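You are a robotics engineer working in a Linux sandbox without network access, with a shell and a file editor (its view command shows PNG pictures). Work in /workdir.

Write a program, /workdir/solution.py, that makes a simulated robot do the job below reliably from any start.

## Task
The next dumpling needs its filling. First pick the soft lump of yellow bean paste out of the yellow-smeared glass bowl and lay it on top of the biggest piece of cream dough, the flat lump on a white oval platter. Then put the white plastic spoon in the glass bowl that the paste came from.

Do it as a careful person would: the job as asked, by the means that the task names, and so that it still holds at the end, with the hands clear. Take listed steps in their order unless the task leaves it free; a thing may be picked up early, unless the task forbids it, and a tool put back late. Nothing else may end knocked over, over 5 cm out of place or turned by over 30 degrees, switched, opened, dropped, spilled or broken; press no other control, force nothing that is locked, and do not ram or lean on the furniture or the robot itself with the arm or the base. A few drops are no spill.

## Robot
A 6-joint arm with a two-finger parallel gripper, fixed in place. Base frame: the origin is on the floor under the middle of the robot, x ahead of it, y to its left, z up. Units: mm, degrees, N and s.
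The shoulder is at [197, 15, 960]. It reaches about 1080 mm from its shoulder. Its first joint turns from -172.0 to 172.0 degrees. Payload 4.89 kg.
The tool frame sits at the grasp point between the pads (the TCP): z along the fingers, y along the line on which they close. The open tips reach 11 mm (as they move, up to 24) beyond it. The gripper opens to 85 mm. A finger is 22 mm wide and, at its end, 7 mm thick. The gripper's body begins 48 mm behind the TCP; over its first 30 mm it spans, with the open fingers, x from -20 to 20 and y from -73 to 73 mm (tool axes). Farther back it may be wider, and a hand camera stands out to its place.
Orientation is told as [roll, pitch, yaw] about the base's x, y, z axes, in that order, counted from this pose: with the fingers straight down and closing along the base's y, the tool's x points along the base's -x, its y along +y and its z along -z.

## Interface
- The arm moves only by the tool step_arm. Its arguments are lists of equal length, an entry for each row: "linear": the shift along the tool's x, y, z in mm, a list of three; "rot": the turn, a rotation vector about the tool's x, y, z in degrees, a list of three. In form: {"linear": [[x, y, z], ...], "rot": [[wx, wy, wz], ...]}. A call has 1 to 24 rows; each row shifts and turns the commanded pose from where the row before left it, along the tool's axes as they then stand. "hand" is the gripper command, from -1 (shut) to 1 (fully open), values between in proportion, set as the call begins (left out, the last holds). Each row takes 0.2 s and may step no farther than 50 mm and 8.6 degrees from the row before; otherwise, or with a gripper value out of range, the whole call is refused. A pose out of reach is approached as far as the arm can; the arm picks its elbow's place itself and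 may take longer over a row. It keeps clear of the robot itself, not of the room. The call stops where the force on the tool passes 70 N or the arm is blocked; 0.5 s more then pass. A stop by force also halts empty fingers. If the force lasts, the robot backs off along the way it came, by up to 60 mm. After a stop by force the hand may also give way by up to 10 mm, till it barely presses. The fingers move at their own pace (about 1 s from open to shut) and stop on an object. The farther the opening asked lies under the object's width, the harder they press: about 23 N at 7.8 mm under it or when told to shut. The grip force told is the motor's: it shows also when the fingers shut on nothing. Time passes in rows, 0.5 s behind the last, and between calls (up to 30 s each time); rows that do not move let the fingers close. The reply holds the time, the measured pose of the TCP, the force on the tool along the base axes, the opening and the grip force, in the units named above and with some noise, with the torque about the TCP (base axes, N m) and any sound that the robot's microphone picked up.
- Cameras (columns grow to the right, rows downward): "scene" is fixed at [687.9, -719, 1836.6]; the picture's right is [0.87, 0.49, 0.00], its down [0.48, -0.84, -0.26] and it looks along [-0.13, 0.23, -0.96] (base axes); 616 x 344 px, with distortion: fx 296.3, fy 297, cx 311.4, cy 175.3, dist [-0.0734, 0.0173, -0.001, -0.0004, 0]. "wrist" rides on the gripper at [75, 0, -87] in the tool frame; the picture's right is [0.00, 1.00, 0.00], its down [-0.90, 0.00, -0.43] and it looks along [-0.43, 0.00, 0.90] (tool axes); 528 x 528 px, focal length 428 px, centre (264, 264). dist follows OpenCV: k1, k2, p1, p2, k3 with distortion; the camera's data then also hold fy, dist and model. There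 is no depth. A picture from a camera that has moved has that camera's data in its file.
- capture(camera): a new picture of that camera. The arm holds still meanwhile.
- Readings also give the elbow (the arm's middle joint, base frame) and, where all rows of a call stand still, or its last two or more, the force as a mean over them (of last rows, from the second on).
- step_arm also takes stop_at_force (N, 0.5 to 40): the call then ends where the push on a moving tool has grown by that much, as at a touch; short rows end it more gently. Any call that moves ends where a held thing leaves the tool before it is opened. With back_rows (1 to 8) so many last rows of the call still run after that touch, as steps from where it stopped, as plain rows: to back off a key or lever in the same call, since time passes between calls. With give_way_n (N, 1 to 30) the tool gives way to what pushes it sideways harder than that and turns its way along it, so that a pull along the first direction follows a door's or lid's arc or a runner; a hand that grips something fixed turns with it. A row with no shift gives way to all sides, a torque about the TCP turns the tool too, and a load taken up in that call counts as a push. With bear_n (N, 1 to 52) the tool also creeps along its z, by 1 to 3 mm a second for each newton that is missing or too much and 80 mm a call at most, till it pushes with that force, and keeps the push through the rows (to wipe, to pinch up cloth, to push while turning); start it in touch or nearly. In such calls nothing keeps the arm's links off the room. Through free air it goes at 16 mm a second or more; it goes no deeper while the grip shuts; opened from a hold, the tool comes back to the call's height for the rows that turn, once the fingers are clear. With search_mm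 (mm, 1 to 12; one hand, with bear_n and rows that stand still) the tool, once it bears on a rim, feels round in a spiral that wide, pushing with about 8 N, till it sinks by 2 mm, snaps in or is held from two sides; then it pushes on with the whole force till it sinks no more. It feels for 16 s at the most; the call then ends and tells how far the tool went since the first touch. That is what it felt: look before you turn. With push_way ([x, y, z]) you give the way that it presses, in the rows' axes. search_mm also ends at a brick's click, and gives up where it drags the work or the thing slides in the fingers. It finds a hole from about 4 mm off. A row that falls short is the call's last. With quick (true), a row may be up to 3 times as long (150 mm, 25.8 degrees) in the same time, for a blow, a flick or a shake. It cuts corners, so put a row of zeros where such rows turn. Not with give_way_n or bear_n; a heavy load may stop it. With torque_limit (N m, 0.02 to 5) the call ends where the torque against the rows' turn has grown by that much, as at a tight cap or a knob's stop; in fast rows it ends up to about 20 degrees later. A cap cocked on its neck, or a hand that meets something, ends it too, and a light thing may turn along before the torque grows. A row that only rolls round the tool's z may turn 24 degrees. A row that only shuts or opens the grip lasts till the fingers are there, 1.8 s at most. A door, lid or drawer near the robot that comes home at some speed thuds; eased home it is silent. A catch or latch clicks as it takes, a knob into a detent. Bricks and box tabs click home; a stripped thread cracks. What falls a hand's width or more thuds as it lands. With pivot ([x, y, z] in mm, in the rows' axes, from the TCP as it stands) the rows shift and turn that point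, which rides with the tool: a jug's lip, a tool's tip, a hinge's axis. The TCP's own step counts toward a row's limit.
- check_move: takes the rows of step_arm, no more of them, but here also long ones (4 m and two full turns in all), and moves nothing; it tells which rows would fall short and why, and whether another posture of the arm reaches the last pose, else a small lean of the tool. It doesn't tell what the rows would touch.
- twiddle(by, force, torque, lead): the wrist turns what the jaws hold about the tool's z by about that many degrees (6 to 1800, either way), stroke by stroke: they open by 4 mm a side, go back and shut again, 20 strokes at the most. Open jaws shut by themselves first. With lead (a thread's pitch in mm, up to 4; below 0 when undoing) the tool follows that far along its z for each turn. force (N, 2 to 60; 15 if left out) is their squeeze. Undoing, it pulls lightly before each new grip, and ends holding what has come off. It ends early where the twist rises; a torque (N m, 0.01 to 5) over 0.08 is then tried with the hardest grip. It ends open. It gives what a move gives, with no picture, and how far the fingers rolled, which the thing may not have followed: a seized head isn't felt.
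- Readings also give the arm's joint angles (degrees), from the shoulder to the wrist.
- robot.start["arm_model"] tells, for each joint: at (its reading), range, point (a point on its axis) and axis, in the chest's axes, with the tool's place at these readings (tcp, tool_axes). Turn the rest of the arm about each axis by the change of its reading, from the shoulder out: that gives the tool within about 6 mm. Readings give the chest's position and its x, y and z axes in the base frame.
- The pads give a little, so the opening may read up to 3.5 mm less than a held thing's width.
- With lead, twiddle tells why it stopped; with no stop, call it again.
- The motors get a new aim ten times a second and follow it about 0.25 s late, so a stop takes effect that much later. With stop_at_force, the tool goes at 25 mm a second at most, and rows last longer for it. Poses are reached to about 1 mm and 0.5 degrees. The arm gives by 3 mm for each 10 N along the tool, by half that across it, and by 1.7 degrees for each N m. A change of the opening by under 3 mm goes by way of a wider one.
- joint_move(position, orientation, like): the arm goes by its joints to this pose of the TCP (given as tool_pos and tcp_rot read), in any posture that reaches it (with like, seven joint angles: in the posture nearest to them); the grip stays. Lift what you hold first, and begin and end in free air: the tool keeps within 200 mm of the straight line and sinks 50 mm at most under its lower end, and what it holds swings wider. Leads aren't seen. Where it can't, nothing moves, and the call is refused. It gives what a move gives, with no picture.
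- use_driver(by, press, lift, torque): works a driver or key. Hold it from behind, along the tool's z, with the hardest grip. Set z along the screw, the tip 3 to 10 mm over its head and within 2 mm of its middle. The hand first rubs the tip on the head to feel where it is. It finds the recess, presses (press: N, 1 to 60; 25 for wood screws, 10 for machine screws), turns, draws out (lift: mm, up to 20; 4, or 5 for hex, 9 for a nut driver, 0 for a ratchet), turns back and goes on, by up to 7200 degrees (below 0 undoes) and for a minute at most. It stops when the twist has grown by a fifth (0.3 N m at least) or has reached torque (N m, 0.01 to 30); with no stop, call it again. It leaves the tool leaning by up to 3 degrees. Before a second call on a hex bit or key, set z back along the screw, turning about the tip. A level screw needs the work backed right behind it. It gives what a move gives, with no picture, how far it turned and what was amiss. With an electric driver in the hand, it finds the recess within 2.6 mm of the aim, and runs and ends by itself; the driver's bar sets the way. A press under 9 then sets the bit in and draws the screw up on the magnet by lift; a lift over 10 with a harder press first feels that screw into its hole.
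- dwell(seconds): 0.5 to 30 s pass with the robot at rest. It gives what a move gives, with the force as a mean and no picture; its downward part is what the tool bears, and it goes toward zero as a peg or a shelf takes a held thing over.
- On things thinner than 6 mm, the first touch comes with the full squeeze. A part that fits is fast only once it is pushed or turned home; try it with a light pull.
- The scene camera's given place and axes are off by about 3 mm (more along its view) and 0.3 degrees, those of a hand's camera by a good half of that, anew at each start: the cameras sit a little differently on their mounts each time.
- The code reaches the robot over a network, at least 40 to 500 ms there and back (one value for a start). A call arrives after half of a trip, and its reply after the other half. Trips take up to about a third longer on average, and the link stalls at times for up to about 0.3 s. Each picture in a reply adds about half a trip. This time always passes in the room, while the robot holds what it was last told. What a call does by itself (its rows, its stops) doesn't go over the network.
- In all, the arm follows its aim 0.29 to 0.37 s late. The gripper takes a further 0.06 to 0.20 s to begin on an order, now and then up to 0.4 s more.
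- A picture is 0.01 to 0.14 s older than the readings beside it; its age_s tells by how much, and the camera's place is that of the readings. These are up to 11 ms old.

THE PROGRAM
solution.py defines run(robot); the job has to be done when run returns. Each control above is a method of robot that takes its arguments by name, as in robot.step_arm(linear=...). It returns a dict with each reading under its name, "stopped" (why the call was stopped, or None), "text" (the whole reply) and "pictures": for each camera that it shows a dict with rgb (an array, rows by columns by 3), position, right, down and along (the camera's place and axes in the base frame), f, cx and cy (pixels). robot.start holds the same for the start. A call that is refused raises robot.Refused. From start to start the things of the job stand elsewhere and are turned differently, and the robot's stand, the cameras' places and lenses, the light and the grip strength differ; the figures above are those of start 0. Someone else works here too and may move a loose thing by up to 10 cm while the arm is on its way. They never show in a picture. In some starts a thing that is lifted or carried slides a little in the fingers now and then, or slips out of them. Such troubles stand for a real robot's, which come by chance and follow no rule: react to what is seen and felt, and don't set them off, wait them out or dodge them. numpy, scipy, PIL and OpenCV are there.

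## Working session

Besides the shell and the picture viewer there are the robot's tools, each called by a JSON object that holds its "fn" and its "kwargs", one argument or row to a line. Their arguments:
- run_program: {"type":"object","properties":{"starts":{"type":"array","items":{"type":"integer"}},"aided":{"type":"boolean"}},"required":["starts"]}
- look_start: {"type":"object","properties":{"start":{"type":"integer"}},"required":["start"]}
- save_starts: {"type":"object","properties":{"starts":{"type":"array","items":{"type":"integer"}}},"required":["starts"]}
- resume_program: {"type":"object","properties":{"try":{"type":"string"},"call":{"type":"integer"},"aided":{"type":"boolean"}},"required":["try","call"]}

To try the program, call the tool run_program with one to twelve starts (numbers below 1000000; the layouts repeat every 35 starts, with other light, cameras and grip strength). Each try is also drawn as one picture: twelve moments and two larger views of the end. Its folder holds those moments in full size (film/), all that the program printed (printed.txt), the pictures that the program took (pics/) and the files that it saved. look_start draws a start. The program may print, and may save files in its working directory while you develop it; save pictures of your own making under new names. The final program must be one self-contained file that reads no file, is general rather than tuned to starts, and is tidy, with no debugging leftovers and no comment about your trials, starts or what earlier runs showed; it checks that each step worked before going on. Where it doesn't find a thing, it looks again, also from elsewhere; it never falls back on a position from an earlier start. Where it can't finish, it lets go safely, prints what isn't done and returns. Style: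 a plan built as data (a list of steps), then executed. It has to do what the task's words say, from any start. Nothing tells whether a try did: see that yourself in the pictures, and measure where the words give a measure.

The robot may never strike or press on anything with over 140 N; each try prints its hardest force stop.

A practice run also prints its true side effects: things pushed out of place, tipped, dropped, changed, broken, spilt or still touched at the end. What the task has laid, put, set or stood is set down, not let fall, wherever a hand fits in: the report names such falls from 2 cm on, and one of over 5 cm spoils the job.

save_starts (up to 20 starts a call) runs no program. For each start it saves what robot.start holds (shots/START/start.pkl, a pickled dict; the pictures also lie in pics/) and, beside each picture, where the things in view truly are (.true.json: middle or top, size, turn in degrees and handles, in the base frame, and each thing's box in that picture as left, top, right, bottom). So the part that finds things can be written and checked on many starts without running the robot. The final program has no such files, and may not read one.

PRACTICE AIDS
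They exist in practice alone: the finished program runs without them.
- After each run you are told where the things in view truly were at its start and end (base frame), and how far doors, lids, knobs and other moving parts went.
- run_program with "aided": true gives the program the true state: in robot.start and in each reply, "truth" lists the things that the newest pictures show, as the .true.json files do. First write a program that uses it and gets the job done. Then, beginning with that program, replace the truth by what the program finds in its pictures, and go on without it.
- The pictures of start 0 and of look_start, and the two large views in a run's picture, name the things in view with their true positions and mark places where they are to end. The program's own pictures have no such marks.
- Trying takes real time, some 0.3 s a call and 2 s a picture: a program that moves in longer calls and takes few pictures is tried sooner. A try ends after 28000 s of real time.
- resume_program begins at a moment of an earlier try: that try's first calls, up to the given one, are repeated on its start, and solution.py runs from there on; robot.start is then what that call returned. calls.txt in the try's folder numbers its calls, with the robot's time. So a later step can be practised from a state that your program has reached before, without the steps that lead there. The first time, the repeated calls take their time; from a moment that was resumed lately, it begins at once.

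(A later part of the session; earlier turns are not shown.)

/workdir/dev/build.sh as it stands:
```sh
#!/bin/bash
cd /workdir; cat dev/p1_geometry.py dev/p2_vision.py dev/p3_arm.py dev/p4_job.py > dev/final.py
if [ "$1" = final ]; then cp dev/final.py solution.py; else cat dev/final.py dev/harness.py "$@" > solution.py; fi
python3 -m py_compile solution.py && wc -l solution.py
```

```bash
cd /workdir; cat dev/p1_geometry.py dev/p3_arm.py
```

```text
"""Lay the bean paste on the big piece of dough, then put the spoon in the paste bowl.

The fixed camera gives rough places, the hand camera fine ones just before each
grip and release, and every last approach is guarded by touch. Units: mm, degrees.
"""
from collections import namedtuple
from itertools import product

import cv2
import numpy as np
from scipy.spatial import cKDTree
from scipy.spatial.transform import Rotation

# Sizes of the things; heights count from the counter, whose own height is measured.
USUAL_COUNTER = 800.0
LUMP_MIDDLE = 5.5
DOUGH_MIDDLE, DOUGH_TOP = 12.0, 17.0
PLATTER_HEIGHT, PLATTER_AREA = 36.0, 63000.0
BOWL_RADIUS, BOWL_HEIGHT = 84.5, 64.0
BOWL_INSIDE = np.array([(0, 4.5), (29, 4.5), (38, 7.5), (48, 12), (57, 18.5), (65, 29),
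                        (71.5, 40.5), (82, 64)])                        # radius, height
SPOON_SIDE = np.array([(-64.5, 2), (-62, 5.5), (-58, 9.2), (-50, 13.4), (-40, 15), (-31, 13.7),
                       (-23, 9.7), (-17, 5.2), (-9, 4.1), (9, 4.1), (30, 4.9), (55, 5.6),
                       (64.5, 4.2)])                                    # along, half width
SPOON_KEEL = np.array([(-64.5, -3), (-52, -8), (-40, -10), (-25, -7), (0, -2), (64.5, -2)])

UP = np.array([0.0, 0.0, 1.0])
CAMERA_AT = np.array([75.0, 0.0, -87.0])
SIGHT = np.array([-0.34, 0.0, 0.94])    # from the hand camera, just past the fingers

Pose = namedtuple("Pose", "at heading tilt")
Patch = namedtuple("Patch", "at outline", defaults=[None])
Spoon = namedtuple("Spoon", "at heading tilt")


class Setback(Exception):
    """A step did not work out; the plan goes on from the step named, if one is."""

    def __init__(self, reason, resume=None):
        super().__init__(reason)
        self.resume = resume


# ---------------------------------------------------------------- geometry

def wrap(angle):
    return (angle + 180.0) % 360.0 - 180.0


def direction(heading, rise=0.0):
    """Unit vectors for compass headings and angles of rise."""
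    h, r = np.broadcast_arrays(np.radians(heading), np.radians(rise))
    return np.stack([np.cos(h) * np.cos(r), np.sin(h) * np.cos(r), np.sin(r)], -1)


def heading_of(vector):
    return np.degrees(np.arctan2(vector[1], vector[0]))


def apart(a, b):
    """Horizontal distance."""
    return float(np.hypot(a[0] - b[0], a[1] - b[1]))


def breadth(points, heading):
    """Extent of the points across this heading."""
    return np.ptp(points @ direction(heading + 90))


def long_axis(points):
    return min(range(0, 180, 3), key=lambda heading: breadth(points, heading))


def at_height(point, z):
    return np.array([point[0], point[1], z], float)


def axes_of(heading, tilt):
    """Tool axes as columns: fingers down, then swung by tilt toward the heading."""
    return np.stack([-direction(heading, tilt), direction(heading + 90),
                     direction(heading, tilt - 90)], -1)


def to_world(pose, points):
    return pose.at + np.asarray(points, float) @ axes_of(pose.heading, pose.tilt).T


def to_tool(pose, points):
    return (points - pose.at) @ axes_of(pose.heading, pose.tilt)


def shifted(pose, by):
    return pose._replace(at=pose.at + by)


def backed(pose, distance):
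    """The pose drawn back along the fingers."""
    return pose._replace(at=to_world(pose, [0, 0, -distance]))


def alike(a, b):
    """Whether two poses put the fingers in much the same place, whichever finger goes where."""
    _, closing, pointing = np.sum(axes_of(a.heading, a.tilt) * axes_of(b.heading, b.tilt), 0)
    return apart(a.at, b.at) < 30 and abs(closing) > 0.7 and pointing > np.cos(np.radians(12))


def tip_reach(opening):
    """How far the fingertips stand beyond the TCP; they swing on links."""
    return 0.945 * np.sqrt(57.15 ** 2 - (opening / 2 - 4.9) ** 2) - 29.6


def tips_height(pose, opening):
    return to_world(pose, [[x, 0, tip_reach(opening)] for x in (-11, 11)])[:, 2].min()


def finger_points(opening):
    """Points of the finger on the tool's +y side, with its linkage."""
    inner, tip, knuckle = opening / 2, tip_reach(opening), 58 + 0.18 * opening
    back = np.array([(11, inner + 7.5, tip), (11, inner + 8, tip - 14), (13, inner + 14, tip - 32),
                     (19, inner + 24, tip - 46), (19, knuckle, -62), (19, knuckle, -74)])
    levels = np.concatenate([np.linspace(a, b, 4) for a, b in zip(back, back[1:])])
    return np.array([(side * x, across, z) for x, y, z in levels for side in (-1, 0, 1)
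                     for across in np.linspace(inner, y, 3)])


def hand_points(opening):
    """Points of the whole hand in the tool frame: fingers, body, side box and camera."""
    finger = finger_points(opening)
    body = [39 * direction(a) + [0, 0, z] for a in range(0, 360, 15) for z in range(-150, -59, 10)]
    boxes = [list(product(*np.linspace(low, high, 5).T)) for low, high in
             (((-56, -21, -118), (-30, 21, -74)), ((60, -15, -116), (91, 15, -80)))]
    return np.concatenate([finger, finger * [1, -1, 1], body, *boxes])


def spoon_points(spoon, local):
    """Places (along, across, up) of the spoon in the base frame; poses may be arrays."""
    axes = np.stack([direction(spoon.heading, spoon.tilt), direction(spoon.heading + 90),
                     direction(spoon.heading, spoon.tilt + 90)], -2)
    return np.asarray(spoon.at)[..., None, :] + np.asarray(local, float) @ axes


def spoon_outline(count):
    """Points round the spoon and their outward normals, in its own axes."""
    along, half = SPOON_SIDE.T
    side = np.stack([along, half, np.interp(along, [-40, -17], [-2, 0])], 1)
    loop = np.concatenate([side, side[::-1] * [1, -1, 1], side[:1]])
    steps = np.linalg.norm(np.diff(loop, axis=0), axis=1)
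    run = np.concatenate([[0], np.cumsum(steps)])
    marks = (np.arange(count) * run[-1] / count - steps[-1] / 2) % run[-1]
    points = np.stack([np.interp(marks, run, column) for column in loop.T], 1)
    tangents = np.roll(points, -1, 0) - np.roll(points, 1, 0)
    normals = np.cross(UP, tangents)
    return points, normals / np.linalg.norm(normals, axis=1, keepdims=True)


def carried_spoon(pose, grip):
    """The spoon's pose, from the places of its middle and its handle in the tool frame."""
    middle, handle = to_world(pose, grip)
    axis = (handle - middle) / np.linalg.norm(handle - middle)
    return Spoon(middle, heading_of(axis), np.degrees(np.arcsin(axis[2])))


def resting_place(spoon):
    """Where the middle of a spoon, so turned, lies in the bowl, counted from the bowl's foot."""
    along, up = SPOON_KEEL.T
    slides = np.arange(-20.0, 31.0)[:, None] * direction(spoon.heading)
    keel = spoon_points(spoon._replace(at=slides), np.stack([along, 0 * along, up], 1))
    lifts = np.max(np.interp(np.linalg.norm(keel[..., :2], axis=-1), *BOWL_INSIDE.T)
                   - keel[..., 2], axis=1)
    return slides[np.argmin(lifts)] + lifts.min() * UP


def bowl_wall(rim):
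    """Points of the wall of the bowl that has the middle of its rim here."""
    radii = np.linspace(48, BOWL_INSIDE[-1, 0], 18)
    return np.concatenate([rim + (radius + 1.5) * direction(np.arange(0, 360, 2.0))
                           + (np.interp(radius, *BOWL_INSIDE.T) - BOWL_HEIGHT) * UP
                           for radius in radii])


def level_crossing(eye, sight, z):
    """Where a line of sight passes this height."""
    return eye + sight * (z - eye[2]) / sight[2]


def crossing(eyes, points):
    """Where two lines of sight meet, and by how much they miss each other."""
    rays = [(p - e) / np.linalg.norm(p - e) for e, p in zip(eyes, points)]
    s, t = np.linalg.lstsq(np.stack([rays[0], -rays[1]], 1), eyes[1] - eyes[0], rcond=None)[0]
    a, b = eyes[0] + s * rays[0], eyes[1] + t * rays[1]
    return (a + b) / 2, float(np.linalg.norm(a - b))


# ---------------------------------------------------------------- moving

class Arm:
    """The arm and its gripper, commanded in the base frame."""

    def __init__(self, robot):
        self.robot = robot
        model = robot.start["arm_model"]
        joints, axes = np.array(model["point"]), np.array(model["axis"])
        in_plane = joints - np.outer(joints @ axes[1], axes[1])
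        self.base = np.array(robot.start["chest position"]) + joints[0]
        self.span = np.linalg.norm(in_plane[[3, 4]] - in_plane[[1, 3]], axis=1).sum()
        self.offset = (joints[5] - joints[0]) @ axes[1]
        self.wrist_link = abs((joints[6] - joints[5]) @ axes[5])
        self.hand_length = abs((model["tcp"] - joints[5]) @ axes[6])
        self.reading = robot.start
        self.take_bearings()

    @property
    def pose(self):
        _, pitch, yaw = self.reading["tcp_rot"]
        return Pose(np.array(self.reading["tool_pos"], float), yaw, -pitch)

    @property
    def opening(self):
        return self.reading["grip_width"]

    def take_bearings(self):
        """After a stop the rows count from where the tool is, not from where it was sent."""
        turn = Rotation.from_euler("xyz", self.reading["tcp_rot"], degrees=True)
        self.aim, self.aim_axes = self.pose, turn.as_matrix() @ axes_of(0, 0)

    def outward(self, point):
        return heading_of(point - self.base)

    def reaches(self, pose):
        """Whether the elbow and the last joint stay short of their limits."""
        x, _, z = axes_of(pose.heading, pose.tilt).T
        wrist = pose.at - self.hand_length * z - self.base
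        radius = np.hypot(*wrist[:2])
        if radius < 2 * self.offset:
            return False
        across = direction(heading_of(wrist) + np.degrees(np.arccos(self.offset / radius)))
        link = np.cross(across, z) / np.linalg.norm(np.cross(across, z))
        stretch = np.linalg.norm(wrist + self.wrist_link * link - self.offset * across)
        return stretch < self.span - 12 and link @ x > np.cos(np.radians(150))

    def line_to(self, goal, step):
        """Poses along the straight way, turning so that the wrist does not wind up."""
        ends = [[*p.at, self.outward(p.at) + wrap(p.heading - self.outward(p.at)), p.tilt]
                for p in (self.aim, goal)]
        change = np.subtract(*ends)
        count = int(max(np.linalg.norm(change[:3]) / step, np.linalg.norm(change[3:]) / 7)) + 1
        return [Pose(row[:3], *row[3:]) for row in np.linspace(*ends, count + 1)[1:]]

    def send(self, goal, step, **options):
        """Go straight to the goal; returns why the arm stopped short, if it did."""
        poses = self.line_to(goal, step) + [goal, goal]
        for first in range(0, len(poses), 24):
            linear, rot = [], []
            for pose in poses[first:first + 24]:
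                axes = axes_of(pose.heading, pose.tilt)
                turn = Rotation.from_matrix(self.aim_axes.T @ axes)
                linear.append(((pose.at - self.aim.at) @ self.aim_axes).tolist())
                rot.append(turn.as_rotvec(degrees=True).tolist())
                self.aim, self.aim_axes = pose, axes
            try:
                self.reading = self.robot.step_arm(linear=linear, rot=rot, **options)
            except self.robot.Refused as refusal:
                self.take_bearings()
                raise Setback(f"a move was refused ({refusal})") from refusal
            if self.reading["stopped"]:
                self.take_bearings()
                return self.reading["stopped"]
        miss = np.linalg.norm(self.pose.at - goal.at)
        if miss > 4:
            self.take_bearings()
        if miss > 10:
            raise Setback("the arm fell short of its aim")
        return None

    def move(self, goal, step=35.0, **options):
        """A move on which nothing is to be met."""
        stopped = self.send(goal, step, **options)
        if stopped:
            raise Setback(f"the arm was stopped ({stopped})")

    def feel(self, goal, force, step=3.0):
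        """Go on gently until a touch; returns whether there was one."""
        return bool(self.send(goal, step, stop_at_force=force))

    def set_opening(self, opening):
        self.reading = self.robot.step_arm(linear=[[0, 0, 0]], rot=[[0, 0, 0]],
                                           hand=float(np.clip(opening / 42.5 - 1, -1, 1)))

    def close_softly(self, width, opening):
        """Close on something soft by shallow strokes; a deep one would bring a hard squeeze."""
        first, *further = np.arange(opening, max(width - 1.5, opening + 0.1), 1.8)[::-1]
        self.set_opening(first)
        for stroke in further:
            if self.opening > stroke + 0.7:
                self.set_opening(stroke + 11)
                self.set_opening(stroke)
```

```bash
cd /workdir; cat dev/harness.py dev/pasteonly.py; cat /tmp/t40.py; dev/build.sh dev/pasteonly.py; ls runs | tail -5
```

```text
# ---- practice harness (not part of the final program)
import pickle as _pk, time as _tm, sys as _sys, traceback as _tb, builtins as _bi
_dbg=open('debug.txt','w'); _LOG=[]
np.set_printoptions(legacy='1.25',precision=1,suppress=True,linewidth=200)
def _d(*a): _bi.print(*a,file=_dbg,flush=True)
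def print(*a): _bi.print(*a); _d('PRINT',*a)
def _stack(): return '/'.join(f.name for f in _tb.extract_stack()[:-2] if f.name in vars(Job) or f.name in vars(Arm))
class _Robot:
    def __init__(s,r): s.r=r; s.start=r.start; s.Refused=r.Refused; s.last=r.start; s.truth={}; s.n=0; s.note(r.start)
    def note(s,r):
        for t in r.get('truth') or []:
            n=t['name']
            if n in('bean paste lump','dough lump','plastic spoon','glass paste bowl'):
                if n not in s.truth or np.linalg.norm(np.subtract(t['centre'],s.truth[n]['centre']))>2: _d('      TRUE',n,t['centre'],t.get('yaw'),t.get('tilt'))
                s.truth[n]=t
    def step_arm(s,**k):
        r=s.r.step_arm(**k); s.last=r; s.n+=1
        _d(s.n,f"t={r['time_s']}",_stack(),len(k['linear']),{a:round(b,2) for a,b in k.items() if a not in('linear','rot')},r['tool_pos'],r['tcp_rot'],'w',r['grip_width'],r['grip_force'],'F',r['force'],r['stopped'] or '',[l for l in r['text'].split('\n') if 'sound' in l.lower()] or '')
        return r
    def capture(s,camera):
        r=s.r.capture(camera=camera); s.n+=1; _d(s.n,'PIC',len(_LOG),camera,_stack()); s.note(r)
        _LOG.append(dict(tag=_stack().split('/')[0],cam=camera,pic=r['pictures'][camera],truth=dict(s.truth),width=s.last['grip_width'],p=s.last['tool_pos'],rpy=s.last['tcp_rot']))
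        return r
def _wrap(f,show):
    def g(*a,**k):
        r=f(*a,**k); _d('      ',f.__name__,show(a,r)); return r
    g.__name__=f.__name__; return g
_at=lambda r: None if r is None else (r.at,)+tuple(round(float(x),1) for x in r[1:] if x is not None and np.ndim(x)==0)
find_lump=_wrap(find_lump,lambda a,r:(a[1],a[2],'->',_at(r),None if r is None else np.array(cv2.minAreaRect(r.outline[:,:2].astype(np.float32))[1])))
fit_spoon=_wrap(fit_spoon,lambda a,r:(len(a[0]),_at(r[0]),round(r[1],2)))
counter_height=_wrap(counter_height,lambda a,r:r)
crossing=_wrap(crossing,lambda a,r:r)
find_rims=_wrap(find_rims,lambda a,r:[(x[:2],round(float(y),3)) for x,y in r])
Job.spot=_wrap(Job.spot,lambda a,r:(a[1].name,a[3],a[4],'->',_at(r)))
Job.choose=_wrap(Job.choose,lambda a,r:(round(r.cost,1),_at(r.pose),round(r.opening,1),r.closed,'counter',round(a[0].counter,1)))
Job.lower=_wrap(Job.lower,lambda a,r:r)
_run=run
def run(robot):
    try: _run(_Robot(robot))
    finally: _pk.dump(_LOG,open('log.pkl','wb'))
_lc=level_crossing
def level_crossing(e,s,z):
    r=_lc(e,s,z)
    if 'lies_at' in _tb.extract_stack()[-2].name: _d('       resting',r)
    return r
del PLAN[4:]
import pickle,sys,glob,re
exec(open('/workdir/dev/p1_geometry.py').read())
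np.set_printoptions(legacy='1.25',precision=1,suppress=True,linewidth=200)
pat=sys.argv[1]
for r in sorted(glob.glob('/workdir/runs/'+pat+'_start*')):
    try: L=pickle.load(open(r+"/log.pkl","rb"))
    except Exception: continue
    try: t=open(r+'/debug.txt').read()
    except Exception: continue
    Q=[(to_tool(Pose(np.array(l['p']),l['rpy'][2],-l['rpy'][1]),np.array(l['truth']['bean paste lump']['centre']))-[0,0,tip_reach(l['width'])],l['width']) for l in L if l['tag']=='lay_paste' and 'bean paste lump' in l['truth']]
    ch=re.findall(r'choose \(([\d.]+), \(array\(.*?\), ([-\d.]+), ([-\d.]+)\), ([\d.]+), ([\d.]+),',t)
    end=[l for l in L if l['tag']=='check_paste' and 'bean paste lump' in l['truth'] and 'dough lump' in l['truth']]
    e=np.subtract(end[-1]['truth']['bean paste lump']['centre'],end[-1]['truth']['dough lump']['centre']) if end else None
    print(r.split('/')[-1],[(c[2],c[3],c[4][:4]) for c in ch],'w',Q[0][1] if Q else None,'beyond tip',np.array([q[0][2] for q in Q]),'end',e,'LOST' if 'paste is not in' in t else '')
1201 solution.py
061_start118
061_start121
061_start122
061_start126
062_start120
```

{"fn": "run_program", "kwargs": {
  "starts": [20,10,12,19,5,15],
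  "aided": true
}}

```text
start 20: the program ran to its end; ended at 139 s after 74 calls; force stops 0; side effects: none; picture: runs/063_start20/film.png
truly, at the start (base frame, mm): bean paste lump middle [706.0, -525.0, 805.0]; dough lump middle [712.0, -242.0, 810.0]; plastic spoon middle [824.0, -263.0, 823.0], turned -174.0 degrees; glass paste bowl middle [670.0, -621.0, 832.0], turned -136.0 degrees; dough piece middle [741.0, -245.0, 811.0]; dough piece middle [749.0, -263.0, 811.0]; oval platter middle [758.0, -288.0, 818.0], turned -151.0 degrees
truly, at the end (base frame, mm): bean paste lump middle [711.0, -244.0, 822.0]; dough lump middle [712.0, -242.0, 810.0]; plastic spoon middle [824.0, -263.0, 823.0], turned -174.0 degrees; glass paste bowl middle [670.0, -621.0, 832.0], turned -136.0 degrees; dough piece middle [741.0, -245.0, 811.0]; dough piece middle [749.0, -263.0, 811.0]; oval platter middle [758.0, -288.0, 818.0], turned -151.0 degrees; untied leaf parcel middle [806.0, -345.0, 810.0]; untied leaf parcel middle [775.0, -375.0, 811.0]; rice bowl middle [1013.0, -417.0, 826.0], turned -135.0 degrees; glass oil bowl middle [956.0, -544.0, 832.0], turned -135.0 degrees
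truly, parts that move: top island drawer unit drawer slides from 0 (shut) to 475 (open) mm: 0 at the start, 0 to 0 on the way, 0 at the end
lay paste: the bean paste is not in the hand
check paste: the paste does not lie on the dough
Done: the paste lies on the dough and the spoon in the paste bowl.

start 10: the program ran to its end; ended at 97 s after 47 calls; force stops 0; side effects: none; picture: runs/063_start10/film.png
truly, at the start (base frame, mm): bean paste lump middle [671.0, -489.0, 805.0]; dough lump middle [677.0, -207.0, 810.0]; plastic spoon middle [788.0, -227.0, 823.0], turned -174.0 degrees; glass paste bowl middle [575.0, -539.0, 832.0], turned 18.0 degrees; leaf shred middle [512.0, -388.0, 801.0]; leaf shred middle [518.0, -397.0, 801.0]
truly, at the end (base frame, mm): bean paste lump middle [673.0, -202.0, 821.0]; dough lump middle [677.0, -207.0, 810.0]; plastic spoon middle [788.0, -227.0, 823.0], turned -174.0 degrees; glass paste bowl middle [575.0, -539.0, 832.0], turned 18.0 degrees; dough piece middle [706.0, -209.0, 811.0]; dough piece middle [713.0, -228.0, 811.0]; oval platter middle [723.0, -252.0, 818.0], turned -150.0 degrees; untied leaf parcel middle [771.0, -309.0, 810.0]; untied leaf parcel middle [739.0, -339.0, 811.0]; rice bowl middle [978.0, -381.0, 826.0], turned -135.0 degrees; tied leaf parcel middle [1029.0, -147.0, 813.0]; glass oil bowl middle [921.0, -508.0, 832.0], turned -135.0 degrees
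truly, parts that move: top island drawer unit drawer slides from 0 (shut) to 475 (open) mm: 0 at the start, 0 to 0 on the way, 0 at the end
Done: the paste lies on the dough and the spoon in the paste bowl.

start 12: the program ran to its end; ended at 105 s after 47 calls; force stops 0; side effects: none; picture: runs/063_start12/film.png
truly, at the start (base frame, mm): bean paste lump middle [706.0, -595.0, 805.0]; dough lump middle [712.0, -313.0, 810.0]; plastic spoon middle [824.0, -334.0, 823.0], turned -174.0 degrees; glass paste bowl middle [619.0, -658.0, 832.0], turned -3.0 degrees; leaf shred middle [547.0, -494.0, 801.0]; leaf shred middle [553.0, -503.0, 801.0]
truly, at the end (base frame, mm): bean paste lump middle [706.0, -313.0, 821.0]; dough lump middle [712.0, -313.0, 810.0]; plastic spoon middle [824.0, -334.0, 823.0], turned -174.0 degrees; glass paste bowl middle [619.0, -658.0, 832.0], turned -3.0 degrees; dough piece middle [741.0, -316.0, 811.0]; dough piece middle [749.0, -334.0, 811.0]; oval platter middle [758.0, -358.0, 818.0], turned -151.0 degrees; untied leaf parcel middle [806.0, -416.0, 810.0]; untied leaf parcel middle [775.0, -445.0, 811.0]; rice bowl middle [1013.0, -487.0, 826.0], turned -135.0 degrees; tied leaf parcel middle [1054.0, -221.0, 810.0]; tied leaf parcel middle [1064.0, -253.0, 813.0]; leaf tie middle [1083.0, -296.0, 817.0]; glass oil bowl middle [956.0, -615.0, 832.0], turned -135.0 degrees
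truly, parts that move: top island drawer unit drawer slides from 0 (shut) to 475 (open) mm: 0 at the start, 0 to 0 on the way, 0 at the end
Done: the paste lies on the dough and the spoon in the paste bowl.

start 19: the program ran to its end; ended at 107 s after 47 calls; force stops 0; side effects: none; picture: runs/063_start19/film.png
truly, at the start (base frame, mm): bean paste lump middle [741.0, -560.0, 805.0]; dough lump middle [748.0, -277.0, 810.0]; plastic spoon middle [859.0, -298.0, 823.0], turned -174.0 degrees; glass paste bowl middle [721.0, -680.0, 832.0], turned -168.0 degrees; leaf shred middle [582.0, -459.0, 801.0]; leaf shred middle [588.0, -468.0, 801.0]; dough piece middle [776.0, -280.0, 811.0]; dough piece middle [784.0, -298.0, 811.0]; oval platter middle [793.0, -323.0, 818.0], turned -151.0 degrees; untied leaf parcel middle [810.0, -410.0, 811.0]; untied leaf parcel middle [842.0, -380.0, 810.0]
truly, at the end (base frame, mm): bean paste lump middle [742.0, -277.0, 821.0]; dough lump middle [748.0, -277.0, 810.0]; plastic spoon middle [859.0, -298.0, 823.0], turned -174.0 degrees; glass paste bowl middle [721.0, -680.0, 832.0], turned -168.0 degrees; dough piece middle [776.0, -280.0, 811.0]; dough piece middle [784.0, -298.0, 811.0]; oval platter middle [793.0, -323.0, 818.0], turned -151.0 degrees; untied leaf parcel middle [842.0, -380.0, 810.0]; untied leaf parcel middle [810.0, -410.0, 811.0]; leaf shred middle [582.0, -459.0, 801.0]; leaf shred middle [588.0, -468.0, 801.0]; rice bowl middle [1049.0, -452.0, 826.0], turned -135.0 degrees; tied leaf parcel middle [1089.0, -186.0, 810.0]; tied leaf parcel middle [1099.0, -218.0, 813.0]; leaf tie middle [1119.0, -260.0, 817.0]; glass oil bowl middle [992.0, -579.0, 832.0],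 turned -135.0 degrees
truly, parts that move: top island drawer unit drawer slides from 0 (shut) to 475 (open) mm: 0 at the start, 0 to 0 on the way, 0 at the end
Done: the paste lies on the dough and the spoon in the paste bowl.

start 5: the program ran to its end; ended at 97 s after 49 calls; force stops 0; side effects: none; picture: runs/063_start5/film.png
truly, at the start (base frame, mm): bean paste lump middle [706.0, -595.0, 805.0]; dough lump middle [712.0, -313.0, 810.0]; plastic spoon middle [824.0, -334.0, 823.0], turned -174.0 degrees; glass paste bowl middle [673.0, -719.0, 832.0], turned -42.0 degrees
truly, at the end (base frame, mm): bean paste lump middle [712.0, -311.0, 821.0]; dough lump middle [712.0, -313.0, 810.0]; plastic spoon middle [824.0, -334.0, 823.0], turned -174.0 degrees; glass paste bowl middle [673.0, -719.0, 832.0], turned -42.0 degrees; dough piece middle [741.0, -315.0, 811.0]; dough piece middle [749.0, -334.0, 811.0]; oval platter middle [758.0, -358.0, 818.0], turned -150.0 degrees; untied leaf parcel middle [806.0, -416.0, 810.0]; untied leaf parcel middle [775.0, -445.0, 811.0]; rice bowl middle [1013.0, -487.0, 826.0], turned -135.0 degrees; tied leaf parcel middle [1054.0, -221.0, 810.0]; tied leaf parcel middle [1064.0, -253.0, 813.0]; leaf tie middle [1083.0, -296.0, 817.0]; glass oil bowl middle [956.0, -614.0, 832.0], turned -135.0 degrees; tied leaf parcel middle [1091.0, -224.0, 810.0]
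truly, parts that move: second island drawer unit drawer slides from 0 (shut) to 475 (open) mm: 0 at the start, 0 to 0 on the way, 0 at the end; third island drawer unit drawer slides from 0 (shut) to 475 (open) mm: 0 at the start, 0 to 0 on the way, 0 at the end
Done: the paste lies on the dough and the spoon in the paste bowl.

start 15: the program ran to its end; ended at 103 s after 45 calls; force stops 0; side effects: none; picture: runs/063_start15/film.png
truly, at the start (base frame, mm): bean paste lump middle [741.0, -489.0, 805.0]; dough lump middle [748.0, -207.0, 810.0]; plastic spoon middle [859.0, -227.0, 823.0], turned -174.0 degrees; glass paste bowl middle [677.0, -602.0, 832.0], turned 70.0 degrees; dinner plate middle [368.0, -749.0, 812.0], turned -135.0 degrees; tongs middle [205.0, -891.0, 815.0], turned -43.0 degrees; leaf shred middle [583.0, -388.0, 801.0]; leaf shred middle [588.0, -397.0, 801.0]
truly, at the end (base frame, mm): bean paste lump middle [745.0, -205.0, 821.0]; dough lump middle [748.0, -207.0, 810.0]; plastic spoon middle [859.0, -227.0, 823.0], turned -174.0 degrees; glass paste bowl middle [677.0, -602.0, 832.0], turned 70.0 degrees; dough piece middle [776.0, -209.0, 811.0]; dough piece middle [784.0, -228.0, 811.0]; oval platter middle [793.0, -252.0, 818.0], turned -150.0 degrees; untied leaf parcel middle [842.0, -309.0, 810.0]; untied leaf parcel middle [810.0, -339.0, 811.0]; rice bowl middle [1049.0, -381.0, 826.0], turned -135.0 degrees; glass oil bowl middle [992.0, -508.0, 832.0], turned -135.0 degrees
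Done: the paste lies on the dough and the spoon in the paste bowl.
```

```bash
cd /workdir; python3 /tmp/t40.py "063"; cut -c1-230 runs/063_start20/debug.txt
```

```text
063_start10 [('15.0', '47.6', '30.9'), ('0.0', '32.9', '19.3')] w 19.4 beyond tip [-2.8 -3.3 -2.8] end [-4.  5. 11.] 
063_start12 [('5.0', '47.4', '30.7'), ('5.0', '33.3', '19.7')] w 19.5 beyond tip [-2.9 -1.9 -2.3] end [-6.  0. 11.] 
063_start15 [('0.0', '47.6', '30.9'), ('0.0', '32.6', '19.0')] w 19.5 beyond tip [-3.5 -3.9 -4. ] end [-3.  2. 11.] 
063_start19 [('15.0', '36.6', '18.8'), ('0.0', '32.1', '18.7')] w 18.7 beyond tip [-3.7 -4.4 -3.4] end [-6.  0. 11.] 
063_start20 [('20.0', '46.2', '30.4'), ('5.0', '46.2', '24.6'), ('0.0', '35.4', '20.3')] w 24.8 beyond tip [71.8 -4.4 -4.2 -4.2] end [-1. -2. 12.] LOST
063_start5 [('5.0', '37.6', '18.8'), ('0.0', '32.1', '18.6')] w 18.4 beyond tip [-4.4 -4.4 -3.8] end [ 0.  2. 11.] 
      TRUE bean paste lump [706.0, -525.0, 805.0] None None
      TRUE dough lump [712.0, -242.0, 810.0] None None
      TRUE plastic spoon [824.0, -263.0, 823.0] -174.0 14
      TRUE glass paste bowl [670.0, -621.0, 832.0] -136.0 0
       spot ('bean paste', array([ 571.8, -350.8,  805.5]), 750, '->', (array([ 707.9, -516. ,  805.5]),))
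1 t=4.7 survey/look/move/send 15 {} [668.2, -535.0, 1025.9] [0.0, 5.1, -38.5] w 84.9 0.1 F [0.1, -0.4, 0.1]  
2 PIC 0 wrist survey/look/view_of
3 t=6.7 survey/look/move/send 5 {} [719.1, -472.4, 1025.1] [0.0, 5.1, -38.5] w 84.9 0.0 F [0.6, 0.5, -0.7]  
4 PIC 1 wrist survey/look/view_of
       counter_height 801.0
       spot ('bean paste', array([ 707.9, -516. ,  806.5]), 750, '->', (array([ 708.1, -515.7,  806.5]),))
       find_lump (array([ 708.1, -515.7,  806.5]), 20, '->', (array([ 708.3, -524. ,  806.5]),), array([21.9, 36.8]))
       spot ('bean paste', array([ 708.1, -515.7,  806.5]), 750, '->', (array([ 708.3, -524.2,  806.5]),))
       spot ('big piece of dough', array([ 572.1, -350.6,  813. ]), 750, '->', (array([ 717.3, -243. ,  813. ]),))
       find_rims [(array([ 672.3, -621. ]), 0.11), (array([ 957.3, -546. ]), 0.0), (array([238.8, 171. ]), 0.0)]
       spot ('paste bowl', array([ 717.3, -243. ,  865. ]), 750, '->', (array([ 672.3, -621. ,  865. ]),))
       fit_spoon (1, (array([ 826. , -266.3,  820.7]), 5.8, 14.4), 0.89)
       spot ('spoon', array([ 717.3, -243. ,  821. ]), 260, '->', (array([ 826. , -266.3,  820.7]), 5.8, 14.4))
       find_rims [(array([ 673.4, -621. ]), 0.11), (array([ 956.9, -546. ]), 0.0)]
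5 t=16.3 grip_paste/pinch/locate/look/move/send 4 {} [701.9, -518.0, 1002.9] [0.0, 5.0, -39.0] w 84.9 0.0 F [-0.7, -0.2, 0.7]  
6 PIC 2 wrist grip_paste/pinch/locate/look/view_of
       spot ('bean paste', array([ 708.3, -524.2,  806.5]), 120, '->', (array([ 708.1, -524.2,  806.5]),))
       find_rims [(array([ 672.6, -621.2]), 0.14), (array([ 776.1, -364.7]), 0.0), (array([ 866.1, -610.7]), 0.0)]
       spot ('paste bowl', array([ 708.1, -524.2,  865. ]), 190, '->', (array([ 672.6, -621.2,  865. ]),))
7 t=18.4 grip_paste/pinch/second_look/look_past_glass/look/move/send 4 {} [745.7, -463.3, 1003.4] [0.0, 5.0, -39.0] w 84.9 0.0 F [0.7, -0.5, -0.1]  
8 PIC 3 wrist grip_paste/pinch/second_look/look_past_glass/look/view_of
       find_lump (array([ 708.1, -524.2,  806.5]), 25, '->', (array([ 708.2, -524. ,  806.5]),), array([21.6, 36.4]))
       crossing (array([ 708.3, -524.3,  805.6]), 0.06769350255717055)
       choose (59.5, (array([ 709.3, -522.6,  826. ]), 239.0, 20.0), 46.2, 30.477139989900934, 'counter', 801.0)
9 t=22.0 grip_paste/pinch/hover/set_opening 1 {'hand': 0.09} [745.6, -463.5, 1003.5] [0.0, 5.0, -39.0] w 46.3 0.1 F [-0.7, -0.1, -0.5]  
10 t=25.7 grip_paste/pinch/hover/move/send 15 {} [727.9, -492.0, 936.4] [0.0, -19.9, -121.1] w 46.3 0.1 F [0.1, -1.3, -0.8]  
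11 t=29.1 grip_paste/pinch/hover/feel/send 13 {'stop_at_force': 4.0} [718.0, -507.6, 885.1] [0.0, -19.9, -121.1] w 46.3 0.0 F [-0.2, -0.4, 0.7]  
12 PIC 4 wrist grip_paste/pinch/hover/view_of
       find_lump (array([ 708.3, -524.3,  805.6]), 10, '->', (array([ 706.1, -525.1,  805.6]),), array([27.3, 36.4]))
13 t=32.7 grip_paste/pinch/lower/feel/send 13 {'stop_at_force': 3.5} [707.1, -522.8, 837.8] [0.0, -19.9, -121.1] w 46.3 0.1 F [-0.3, 0.6, 0.0]  
14 t=35.3 grip_paste/pinch/lower/feel/send 16 {'stop_at_force': 2.5} [707.6, -523.5, 823.9] [0.0, -19.9, -121.1] w 46.3 0.1 F [-0.6, 0.1, 1.0] stopped in row 10: the force on the tool changed by as much as was asked; the commanded
       lower -2.065514688439862
15 t=36.6 grip_paste/pinch/move/send 3 {} [706.7, -523.9, 827.1] [0.0, -19.9, -121.1] w 46.3 0.0 F [0.6, -0.2, -0.1]  
16 t=37.8 grip_paste/pinch/close_softly/set_opening 1 {'hand': -0.24} [706.9, -524.8, 827.1] [0.0, -19.9, -121.1] w 32.3 0.2 F [0.5, 0.7, 0.6]  
17 t=38.9 grip_paste/pinch/close_softly/set_opening 1 {'hand': -0.02} [706.9, -524.7, 827.1] [0.0, -19.9, -121.1] w 41.2 0.1 F [0.0, 0.6, 0.4]  
18 t=40.2 grip_paste/pinch/close_softly/set_opening 1 {'hand': -0.28} [706.9, -524.7, 827.1] [0.0, -19.9, -121.1] w 30.2 0.4 F [0.3, -0.3, -1.3]  
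19 t=43.8 grip_paste/feel/send 14 {'stop_at_force': 4.0} [725.9, -469.9, 828.9] [0.0, -19.9, -121.1] w 30.2 0.2 F [0.0, -0.9, 0.1]  
20 t=44.9 grip_paste/release/set_opening 1 {'hand': 0.09} [725.9, -469.9, 828.8] [0.0, -19.9, -121.1] w 46.6 0.0 F [-1.1, 0.1, 0.1]  
21 t=47.8 grip_paste/release/rise/move/send 11 {} [749.0, -433.9, 944.2] [0.0, -19.9, -121.1] w 46.6 0.1 F [0.5, 1.1, 1.3]  
22 t=51.5 grip_paste/pinch/locate/look/move/send 15 {} [717.2, -463.6, 1002.9] [-0.1, 4.9, -35.1] w 46.6 0.0 F [-0.1, -0.3, -0.7]  
23 PIC 5 wrist grip_paste/pinch/locate/look/view_of
      TRUE bean paste lump [725.0, -472.0, 805.0] None None
       spot ('bean paste', array([ 725.9, -469.9,  805.4]), 120, '->', (array([ 727.5, -471.4,  805.4]),))
       find_rims [(array([ 767. , -353.9]), 0.0), (array([ 671. , -622.4]), 0.054)]
       spot ('paste bowl', array([ 727.5, -471.4,  863.9]), 190, '->', (array([ 671. , -622.4,  863.9]),))
24 t=53.7 grip_paste/pinch/second_look/look_past_glass/look/move/send 4 {} [759.2, -407.1, 1003.1] [-0.1, 4.9, -35.1] w 46.6 0.0 F [0.0, -0.1, -0.9]  
25 PIC 6 wrist grip_paste/pinch/second_look/look_past_glass/look/view_of
       find_lump (array([ 727.5, -471.4,  805.4]), 25, '->', (array([ 727.3, -471.3,  805.4]),), array([22.5, 35.1]))
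       crossing (array([ 727.4, -471.4,  805.5]), 0.2733986784864464)
       choose (32.1, (array([ 726.9, -471.7,  824.8]), 396.0, 5.0), 46.2, 24.62774438994562, 'counter', 799.9)
26 t=55.6 grip_paste/pinch/hover/set_opening 1 {'hand': 0.09} [759.3, -407.1, 1003.1] [-0.1, 4.9, -35.1] w 46.6 0.0 F [0.4, 0.2, -0.4]  
27 t=58.9 grip_paste/pinch/hover/move/send 13 {} [719.4, -478.0, 941.9] [-0.3, -5.1, 36.0] w 46.6 0.0 F [0.6, 0.3, 0.3]  
28 t=62.5 grip_paste/pinch/hover/feel/send 14 {'stop_at_force': 4.0} [722.2, -475.6, 886.8] [-0.3, -5.1, 36.0] w 46.6 0.0 F [0.3, 0.4, 0.0]  
29 PIC 7 wrist grip_paste/pinch/hover/view_of
       find_lump (array([ 727.4, -471.4,  805.5]), 10, '->', (array([ 726.8, -469. ,  805.5]),), array([24.6, 35.9]))
30 t=66.0 grip_paste/pinch/lower/feel/send 13 {'stop_at_force': 3.5} [725.7, -470.4, 835.9] [-0.3, -5.1, 36.0] w 46.6 0.2 F [0.5, -0.2, -0.4]  
31 t=68.5 grip_paste/pinch/lower/feel/send 16 {'stop_at_force': 2.5} [726.0, -470.0, 822.7] [-0.3, -5.1, 36.0] w 46.6 0.2 F [-0.6, -0.5, 1.3] stopped in row 9: the force on the tool changed by as much as was asked; the commanded p
       lower -2.071399905649855
32 t=69.9 grip_paste/pinch/move/send 3 {} [725.1, -470.3, 825.5] [0.2, -5.2, 36.0] w 46.6 0.0 F [-0.7, 0.5, 0.3]  
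33 t=71.2 grip_paste/pinch/close_softly/set_opening 1 {'hand': -0.21} [725.2, -470.3, 825.5] [0.2, -5.2, 36.0] w 33.0 0.1 F [-0.9, 0.5, -0.2]  
34 t=72.3 grip_paste/pinch/close_softly/set_opening 1 {'hand': 0.01} [725.2, -470.3, 825.5] [0.2, -5.2, 36.0] w 43.1 0.1 F [0.5, -0.7, 0.1]  
35 t=73.5 grip_paste/pinch/close_softly/set_opening 1 {'hand': -0.25} [725.2, -470.3, 825.5] [0.2, -5.2, 36.0] w 31.5 1.2 F [-1.1, 0.2, 0.0]  
36 t=74.8 grip_paste/pinch/close_softly/set_opening 1 {'hand': -0.03} [725.2, -470.3, 825.5] [0.2, -5.2, 36.0] w 41.8 0.1 F [0.9, 0.0, 0.1]  
37 t=75.9 grip_paste/pinch/close_softly/set_opening 1 {'hand': -0.29} [725.1, -470.3, 825.5] [0.2, -5.2, 36.0] w 30.5 0.2 F [-0.1, 0.4, 0.4]  
38 t=77.1 grip_paste/pinch/close_softly/set_opening 1 {'hand': -0.08} [725.1, -470.3, 825.5] [0.2, -5.2, 36.0] w 39.9 0.1 F [0.4, 0.8, -0.1]  
39 t=78.2 grip_paste/pinch/close_softly/set_opening 1 {'hand': -0.34} [725.1, -470.3, 825.5] [0.2, -5.2, 36.0] w 28.4 0.3 F [-0.1, 0.8, -0.3]  
40 t=79.5 grip_paste/pinch/close_softly/set_opening 1 {'hand': -0.12} [725.2, -470.3, 825.5] [0.2, -5.2, 36.0] w 37.5 0.0 F [0.1, -0.3, 0.3]  
41 t=81.6 grip_paste/pinch/close_softly/set_opening 1 {'hand': -0.38} [725.1, -470.3, 825.6] [0.2, -5.2, 36.0] w 26.7 0.0 F [-0.9, -0.2, 0.1]  
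42 t=82.9 grip_paste/pinch/close_softly/set_opening 1 {'hand': -0.16} [725.1, -470.3, 825.6] [0.2, -5.2, 36.0] w 35.6 0.0 F [1.5, -0.2, 0.6]  
43 t=84.1 grip_paste/pinch/close_softly/set_opening 1 {'hand': -0.42} [725.1, -470.3, 825.6] [0.2, -5.2, 36.0] w 24.8 0.0 F [-0.3, -0.2, 0.4]  
44 t=86.8 lay_paste/rise/move/send 10 {} [720.4, -474.4, 902.6] [0.2, -5.2, 36.0] w 24.8 0.0 F [-0.6, -0.2, 0.4]  
45 PIC 8 wrist lay_paste/paste_in_hand/view_of
      TRUE bean paste lump [725.0, -471.0, 807.0] None None
       find_lump (array([ 722.1, -473.1,  882.8]), 18, '->', None, None)
PRINT lay paste: the bean paste is not in the hand
46 t=88.8 check_paste/lies_at/rise/move/send 5 {} [717.5, -476.7, 944.2] [0.2, -5.2, 36.0] w 24.8 0.0 F [-0.7, -0.1, -0.2]  
47 t=92.1 check_paste/lies_at/locate/look/move/send 13 {} [712.6, -468.3, 1001.5] [-0.1, 5.2, -35.7] w 24.8 0.0 F [0.4, -0.6, 0.1]  
48 PIC 9 wrist check_paste/lies_at/locate/look/view_of
       spot ('bean paste', array([ 720.4, -474.4,  805.4]), 120, '->', (array([ 727.4, -470.3,  805.4]),))
PRINT check paste: the paste does not lie on the dough
49 t=93.8 grip_paste/pinch/locate/look/move/send 3 {} [719.7, -463.6, 1001.2] [-0.1, 5.2, -35.2] w 24.8 0.0 F [-0.5, -1.1, 0.7]  
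50 PIC 10 wrist grip_paste/pinch/locate/look/view_of
       spot ('bean paste', array([ 727.4, -470.3,  805.4]), 120, '->', (array([ 727.6, -470.5,  805.4]),))
       find_rims [(array([ 780.6, -359. ]), -0.0), (array([ 672.6, -621.5]), 0.081)]
       spot ('paste bowl', array([ 727.6, -470.5,  863.9]), 190, '->', (array([ 672.6, -621.5,  863.9]),))
51 t=95.8 grip_paste/pinch/second_look/look_past_glass/look/move/send 4 {} [759.3, -406.8, 1001.7] [-0.1, 5.2, -35.2] w 24.8 0.1 F [0.7, -0.5, 1.0]  
52 PIC 11 wrist grip_paste/pinch/second_look/look_past_glass/look/view_of
       find_lump (array([ 727.6, -470.5,  805.4]), 25, '->', (array([ 727. , -470.5,  805.4]),), array([26.7, 25.2]))
       crossing (array([ 727. , -470. ,  807.2]), 0.4742362249467774)
       choose (2.4, (array([ 727. , -470. ,  825.9]), 45.0, 0.0), 35.4, 20.36997859903149, 'counter', 799.9)
53 t=97.6 grip_paste/pinch/hover/set_opening 1 {'hand': -0.17} [759.2, -406.9, 1001.7] [0.0, 5.2, -35.2] w 35.8 0.1 F [0.1, 0.7, 0.5]  
54 t=101.1 grip_paste/pinch/hover/move/send 14 {} [727.3, -469.9, 943.5] [0.1, -0.1, 45.1] w 35.8 0.0 F [-0.9, -0.1, -0.7]  
55 t=104.7 grip_paste/pinch/hover/feel/send 14 {'stop_at_force': 4.0} [727.0, -469.7, 886.5] [0.1, 0.0, 45.1] w 35.8 0.0 F [-0.9, -0.5, 0.1]  
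56 PIC 12 wrist grip_paste/pinch/hover/view_of
       find_lump (array([ 727. , -470. ,  807.2]), 10, '->', (array([ 726.1, -468. ,  807.2]),), array([29.8, 23.2]))
57 t=108.3 grip_paste/pinch/lower/feel/send 13 {'stop_at_force': 3.5} [726.0, -467.7, 837.2] [0.1, 0.0, 45.1] w 35.8 0.0 F [0.2, -0.5, 0.5]  
58 t=110.9 grip_paste/pinch/lower/feel/send 16 {'stop_at_force': 2.5} [726.0, -467.8, 823.2] [0.1, 0.0, 45.1] w 35.8 0.0 F [0.1, -0.2, 1.2] stopped in row 10: the force on the tool changed by as much as was asked; the commanded po
       lower -2.704106921080779
59 t=112.2 grip_paste/pinch/move/send 3 {} [726.2, -467.6, 826.0] [0.1, 0.0, 45.1] w 35.8 0.1 F [-0.2, -0.4, -0.2]  
60 t=113.4 grip_paste/pinch/close_softly/set_opening 1 {'hand': -0.48} [726.3, -467.6, 826.0] [0.1, 0.0, 45.1] w 22.9 0.0 F [0.4, 0.2, 0.5]  
61 t=114.5 grip_paste/pinch/close_softly/set_opening 1 {'hand': -0.26} [726.3, -467.6, 826.0] [0.1, 0.0, 45.1] w 31.6 0.1 F [-0.8, -0.2, 0.1]  
62 t=115.8 grip_paste/pinch/close_softly/set_opening 1 {'hand': -0.52} [726.3, -467.6, 826.0] [0.1, 0.0, 45.1] w 20.7 0.3 F [0.2, 0.0, -0.1]  
63 t=118.6 lay_paste/rise/move/send 10 {} [726.0, -467.4, 902.8] [0.0, -0.1, 45.1] w 20.7 0.1 F [-0.7, -0.2, -0.4]  
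64 PIC 13 wrist lay_paste/paste_in_hand/view_of
      TRUE bean paste lump [724.0, -470.0, 883.0] None None
       find_lump (array([ 725.8, -467.8,  882.5]), 18, '->', (array([ 726.4, -466.9,  882.5]),), array([31.1, 17.3]))
65 t=122.0 lay_paste/locate/look/move/send 12 {} [738.2, -248.9, 888.6] [-0.1, 5.4, -20.2] w 20.7 0.2 F [-0.1, -0.3, 0.3]  
66 PIC 14 wrist lay_paste/locate/look/view_of
      TRUE bean paste lump [734.0, -247.0, 869.0] None None
       spot ('big piece of dough', array([ 717.3, -243. ,  811.9]), 120, '->', (array([ 711.7, -240.7,  811.9]),))
       choose (25.6, (array([ 711.5, -241.2,  841.7]), 65.1, -0.0), 29.7, None, 'counter', 799.9)
67 t=126.1 lay_paste/move/send 15 {} [711.9, -240.9, 881.9] [0.2, 0.2, 65.2] w 20.7 0.0 F [-0.2, 1.0, 0.0]  
68 PIC 15 wrist lay_paste/paste_in_hand/view_of
      TRUE bean paste lump [711.0, -244.0, 862.0] None None
       find_lump (array([ 712.1, -240.4,  861.6]), 18, '->', (array([ 712.2, -240.4,  861.6]),), array([30.8, 17.5]))
69 t=128.7 lay_paste/lower/feel/send 8 {'stop_at_force': 2.5} [711.5, -240.9, 854.0] [0.2, 0.2, 65.1] w 20.7 0.1 F [0.2, -0.5, -0.5]  
70 t=131.2 lay_paste/lower/feel/send 9 {'stop_at_force': 1.5} [711.6, -241.1, 842.2] [0.2, 0.2, 65.1] w 20.7 0.3 F [1.1, -0.3, -0.1]  
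       lower None
71 t=132.5 lay_paste/release/set_opening 1 {'hand': -0.3} [711.5, -241.1, 842.3] [0.2, 0.2, 65.1] w 29.7 0.0 F [0.5, 0.0, -0.6]  
72 t=135.1 lay_paste/release/rise/move/send 9 {} [711.3, -241.1, 942.2] [0.2, 0.2, 65.1] w 29.7 0.1 F [-0.7, 0.0, 0.3]  
73 t=138.8 check_paste/lies_at/locate/look/move/send 15 {} [702.5, -237.1, 1019.0] [-0.2, 5.0, -20.3] w 29.7 0.1 F [-0.6, -0.1, -0.1]  
74 PIC 16 wrist check_paste/lies_at/locate/look/view_of
      TRUE bean paste lump [711.0, -244.0, 822.0] None None
       spot ('bean paste', array([ 711.7, -240.7,  822.4]), 120, '->', (array([ 713. , -243.3,  822.4]),))
       spot ('big piece of dough', array([ 711.7, -240.7,  811.9]), 120, '->', (array([ 713.8, -241.7,  811.9]),))
       resting [ 713.  -243.3  822.4]
PRINT Done: the paste lies on the dough and the spoon in the paste bowl.
```

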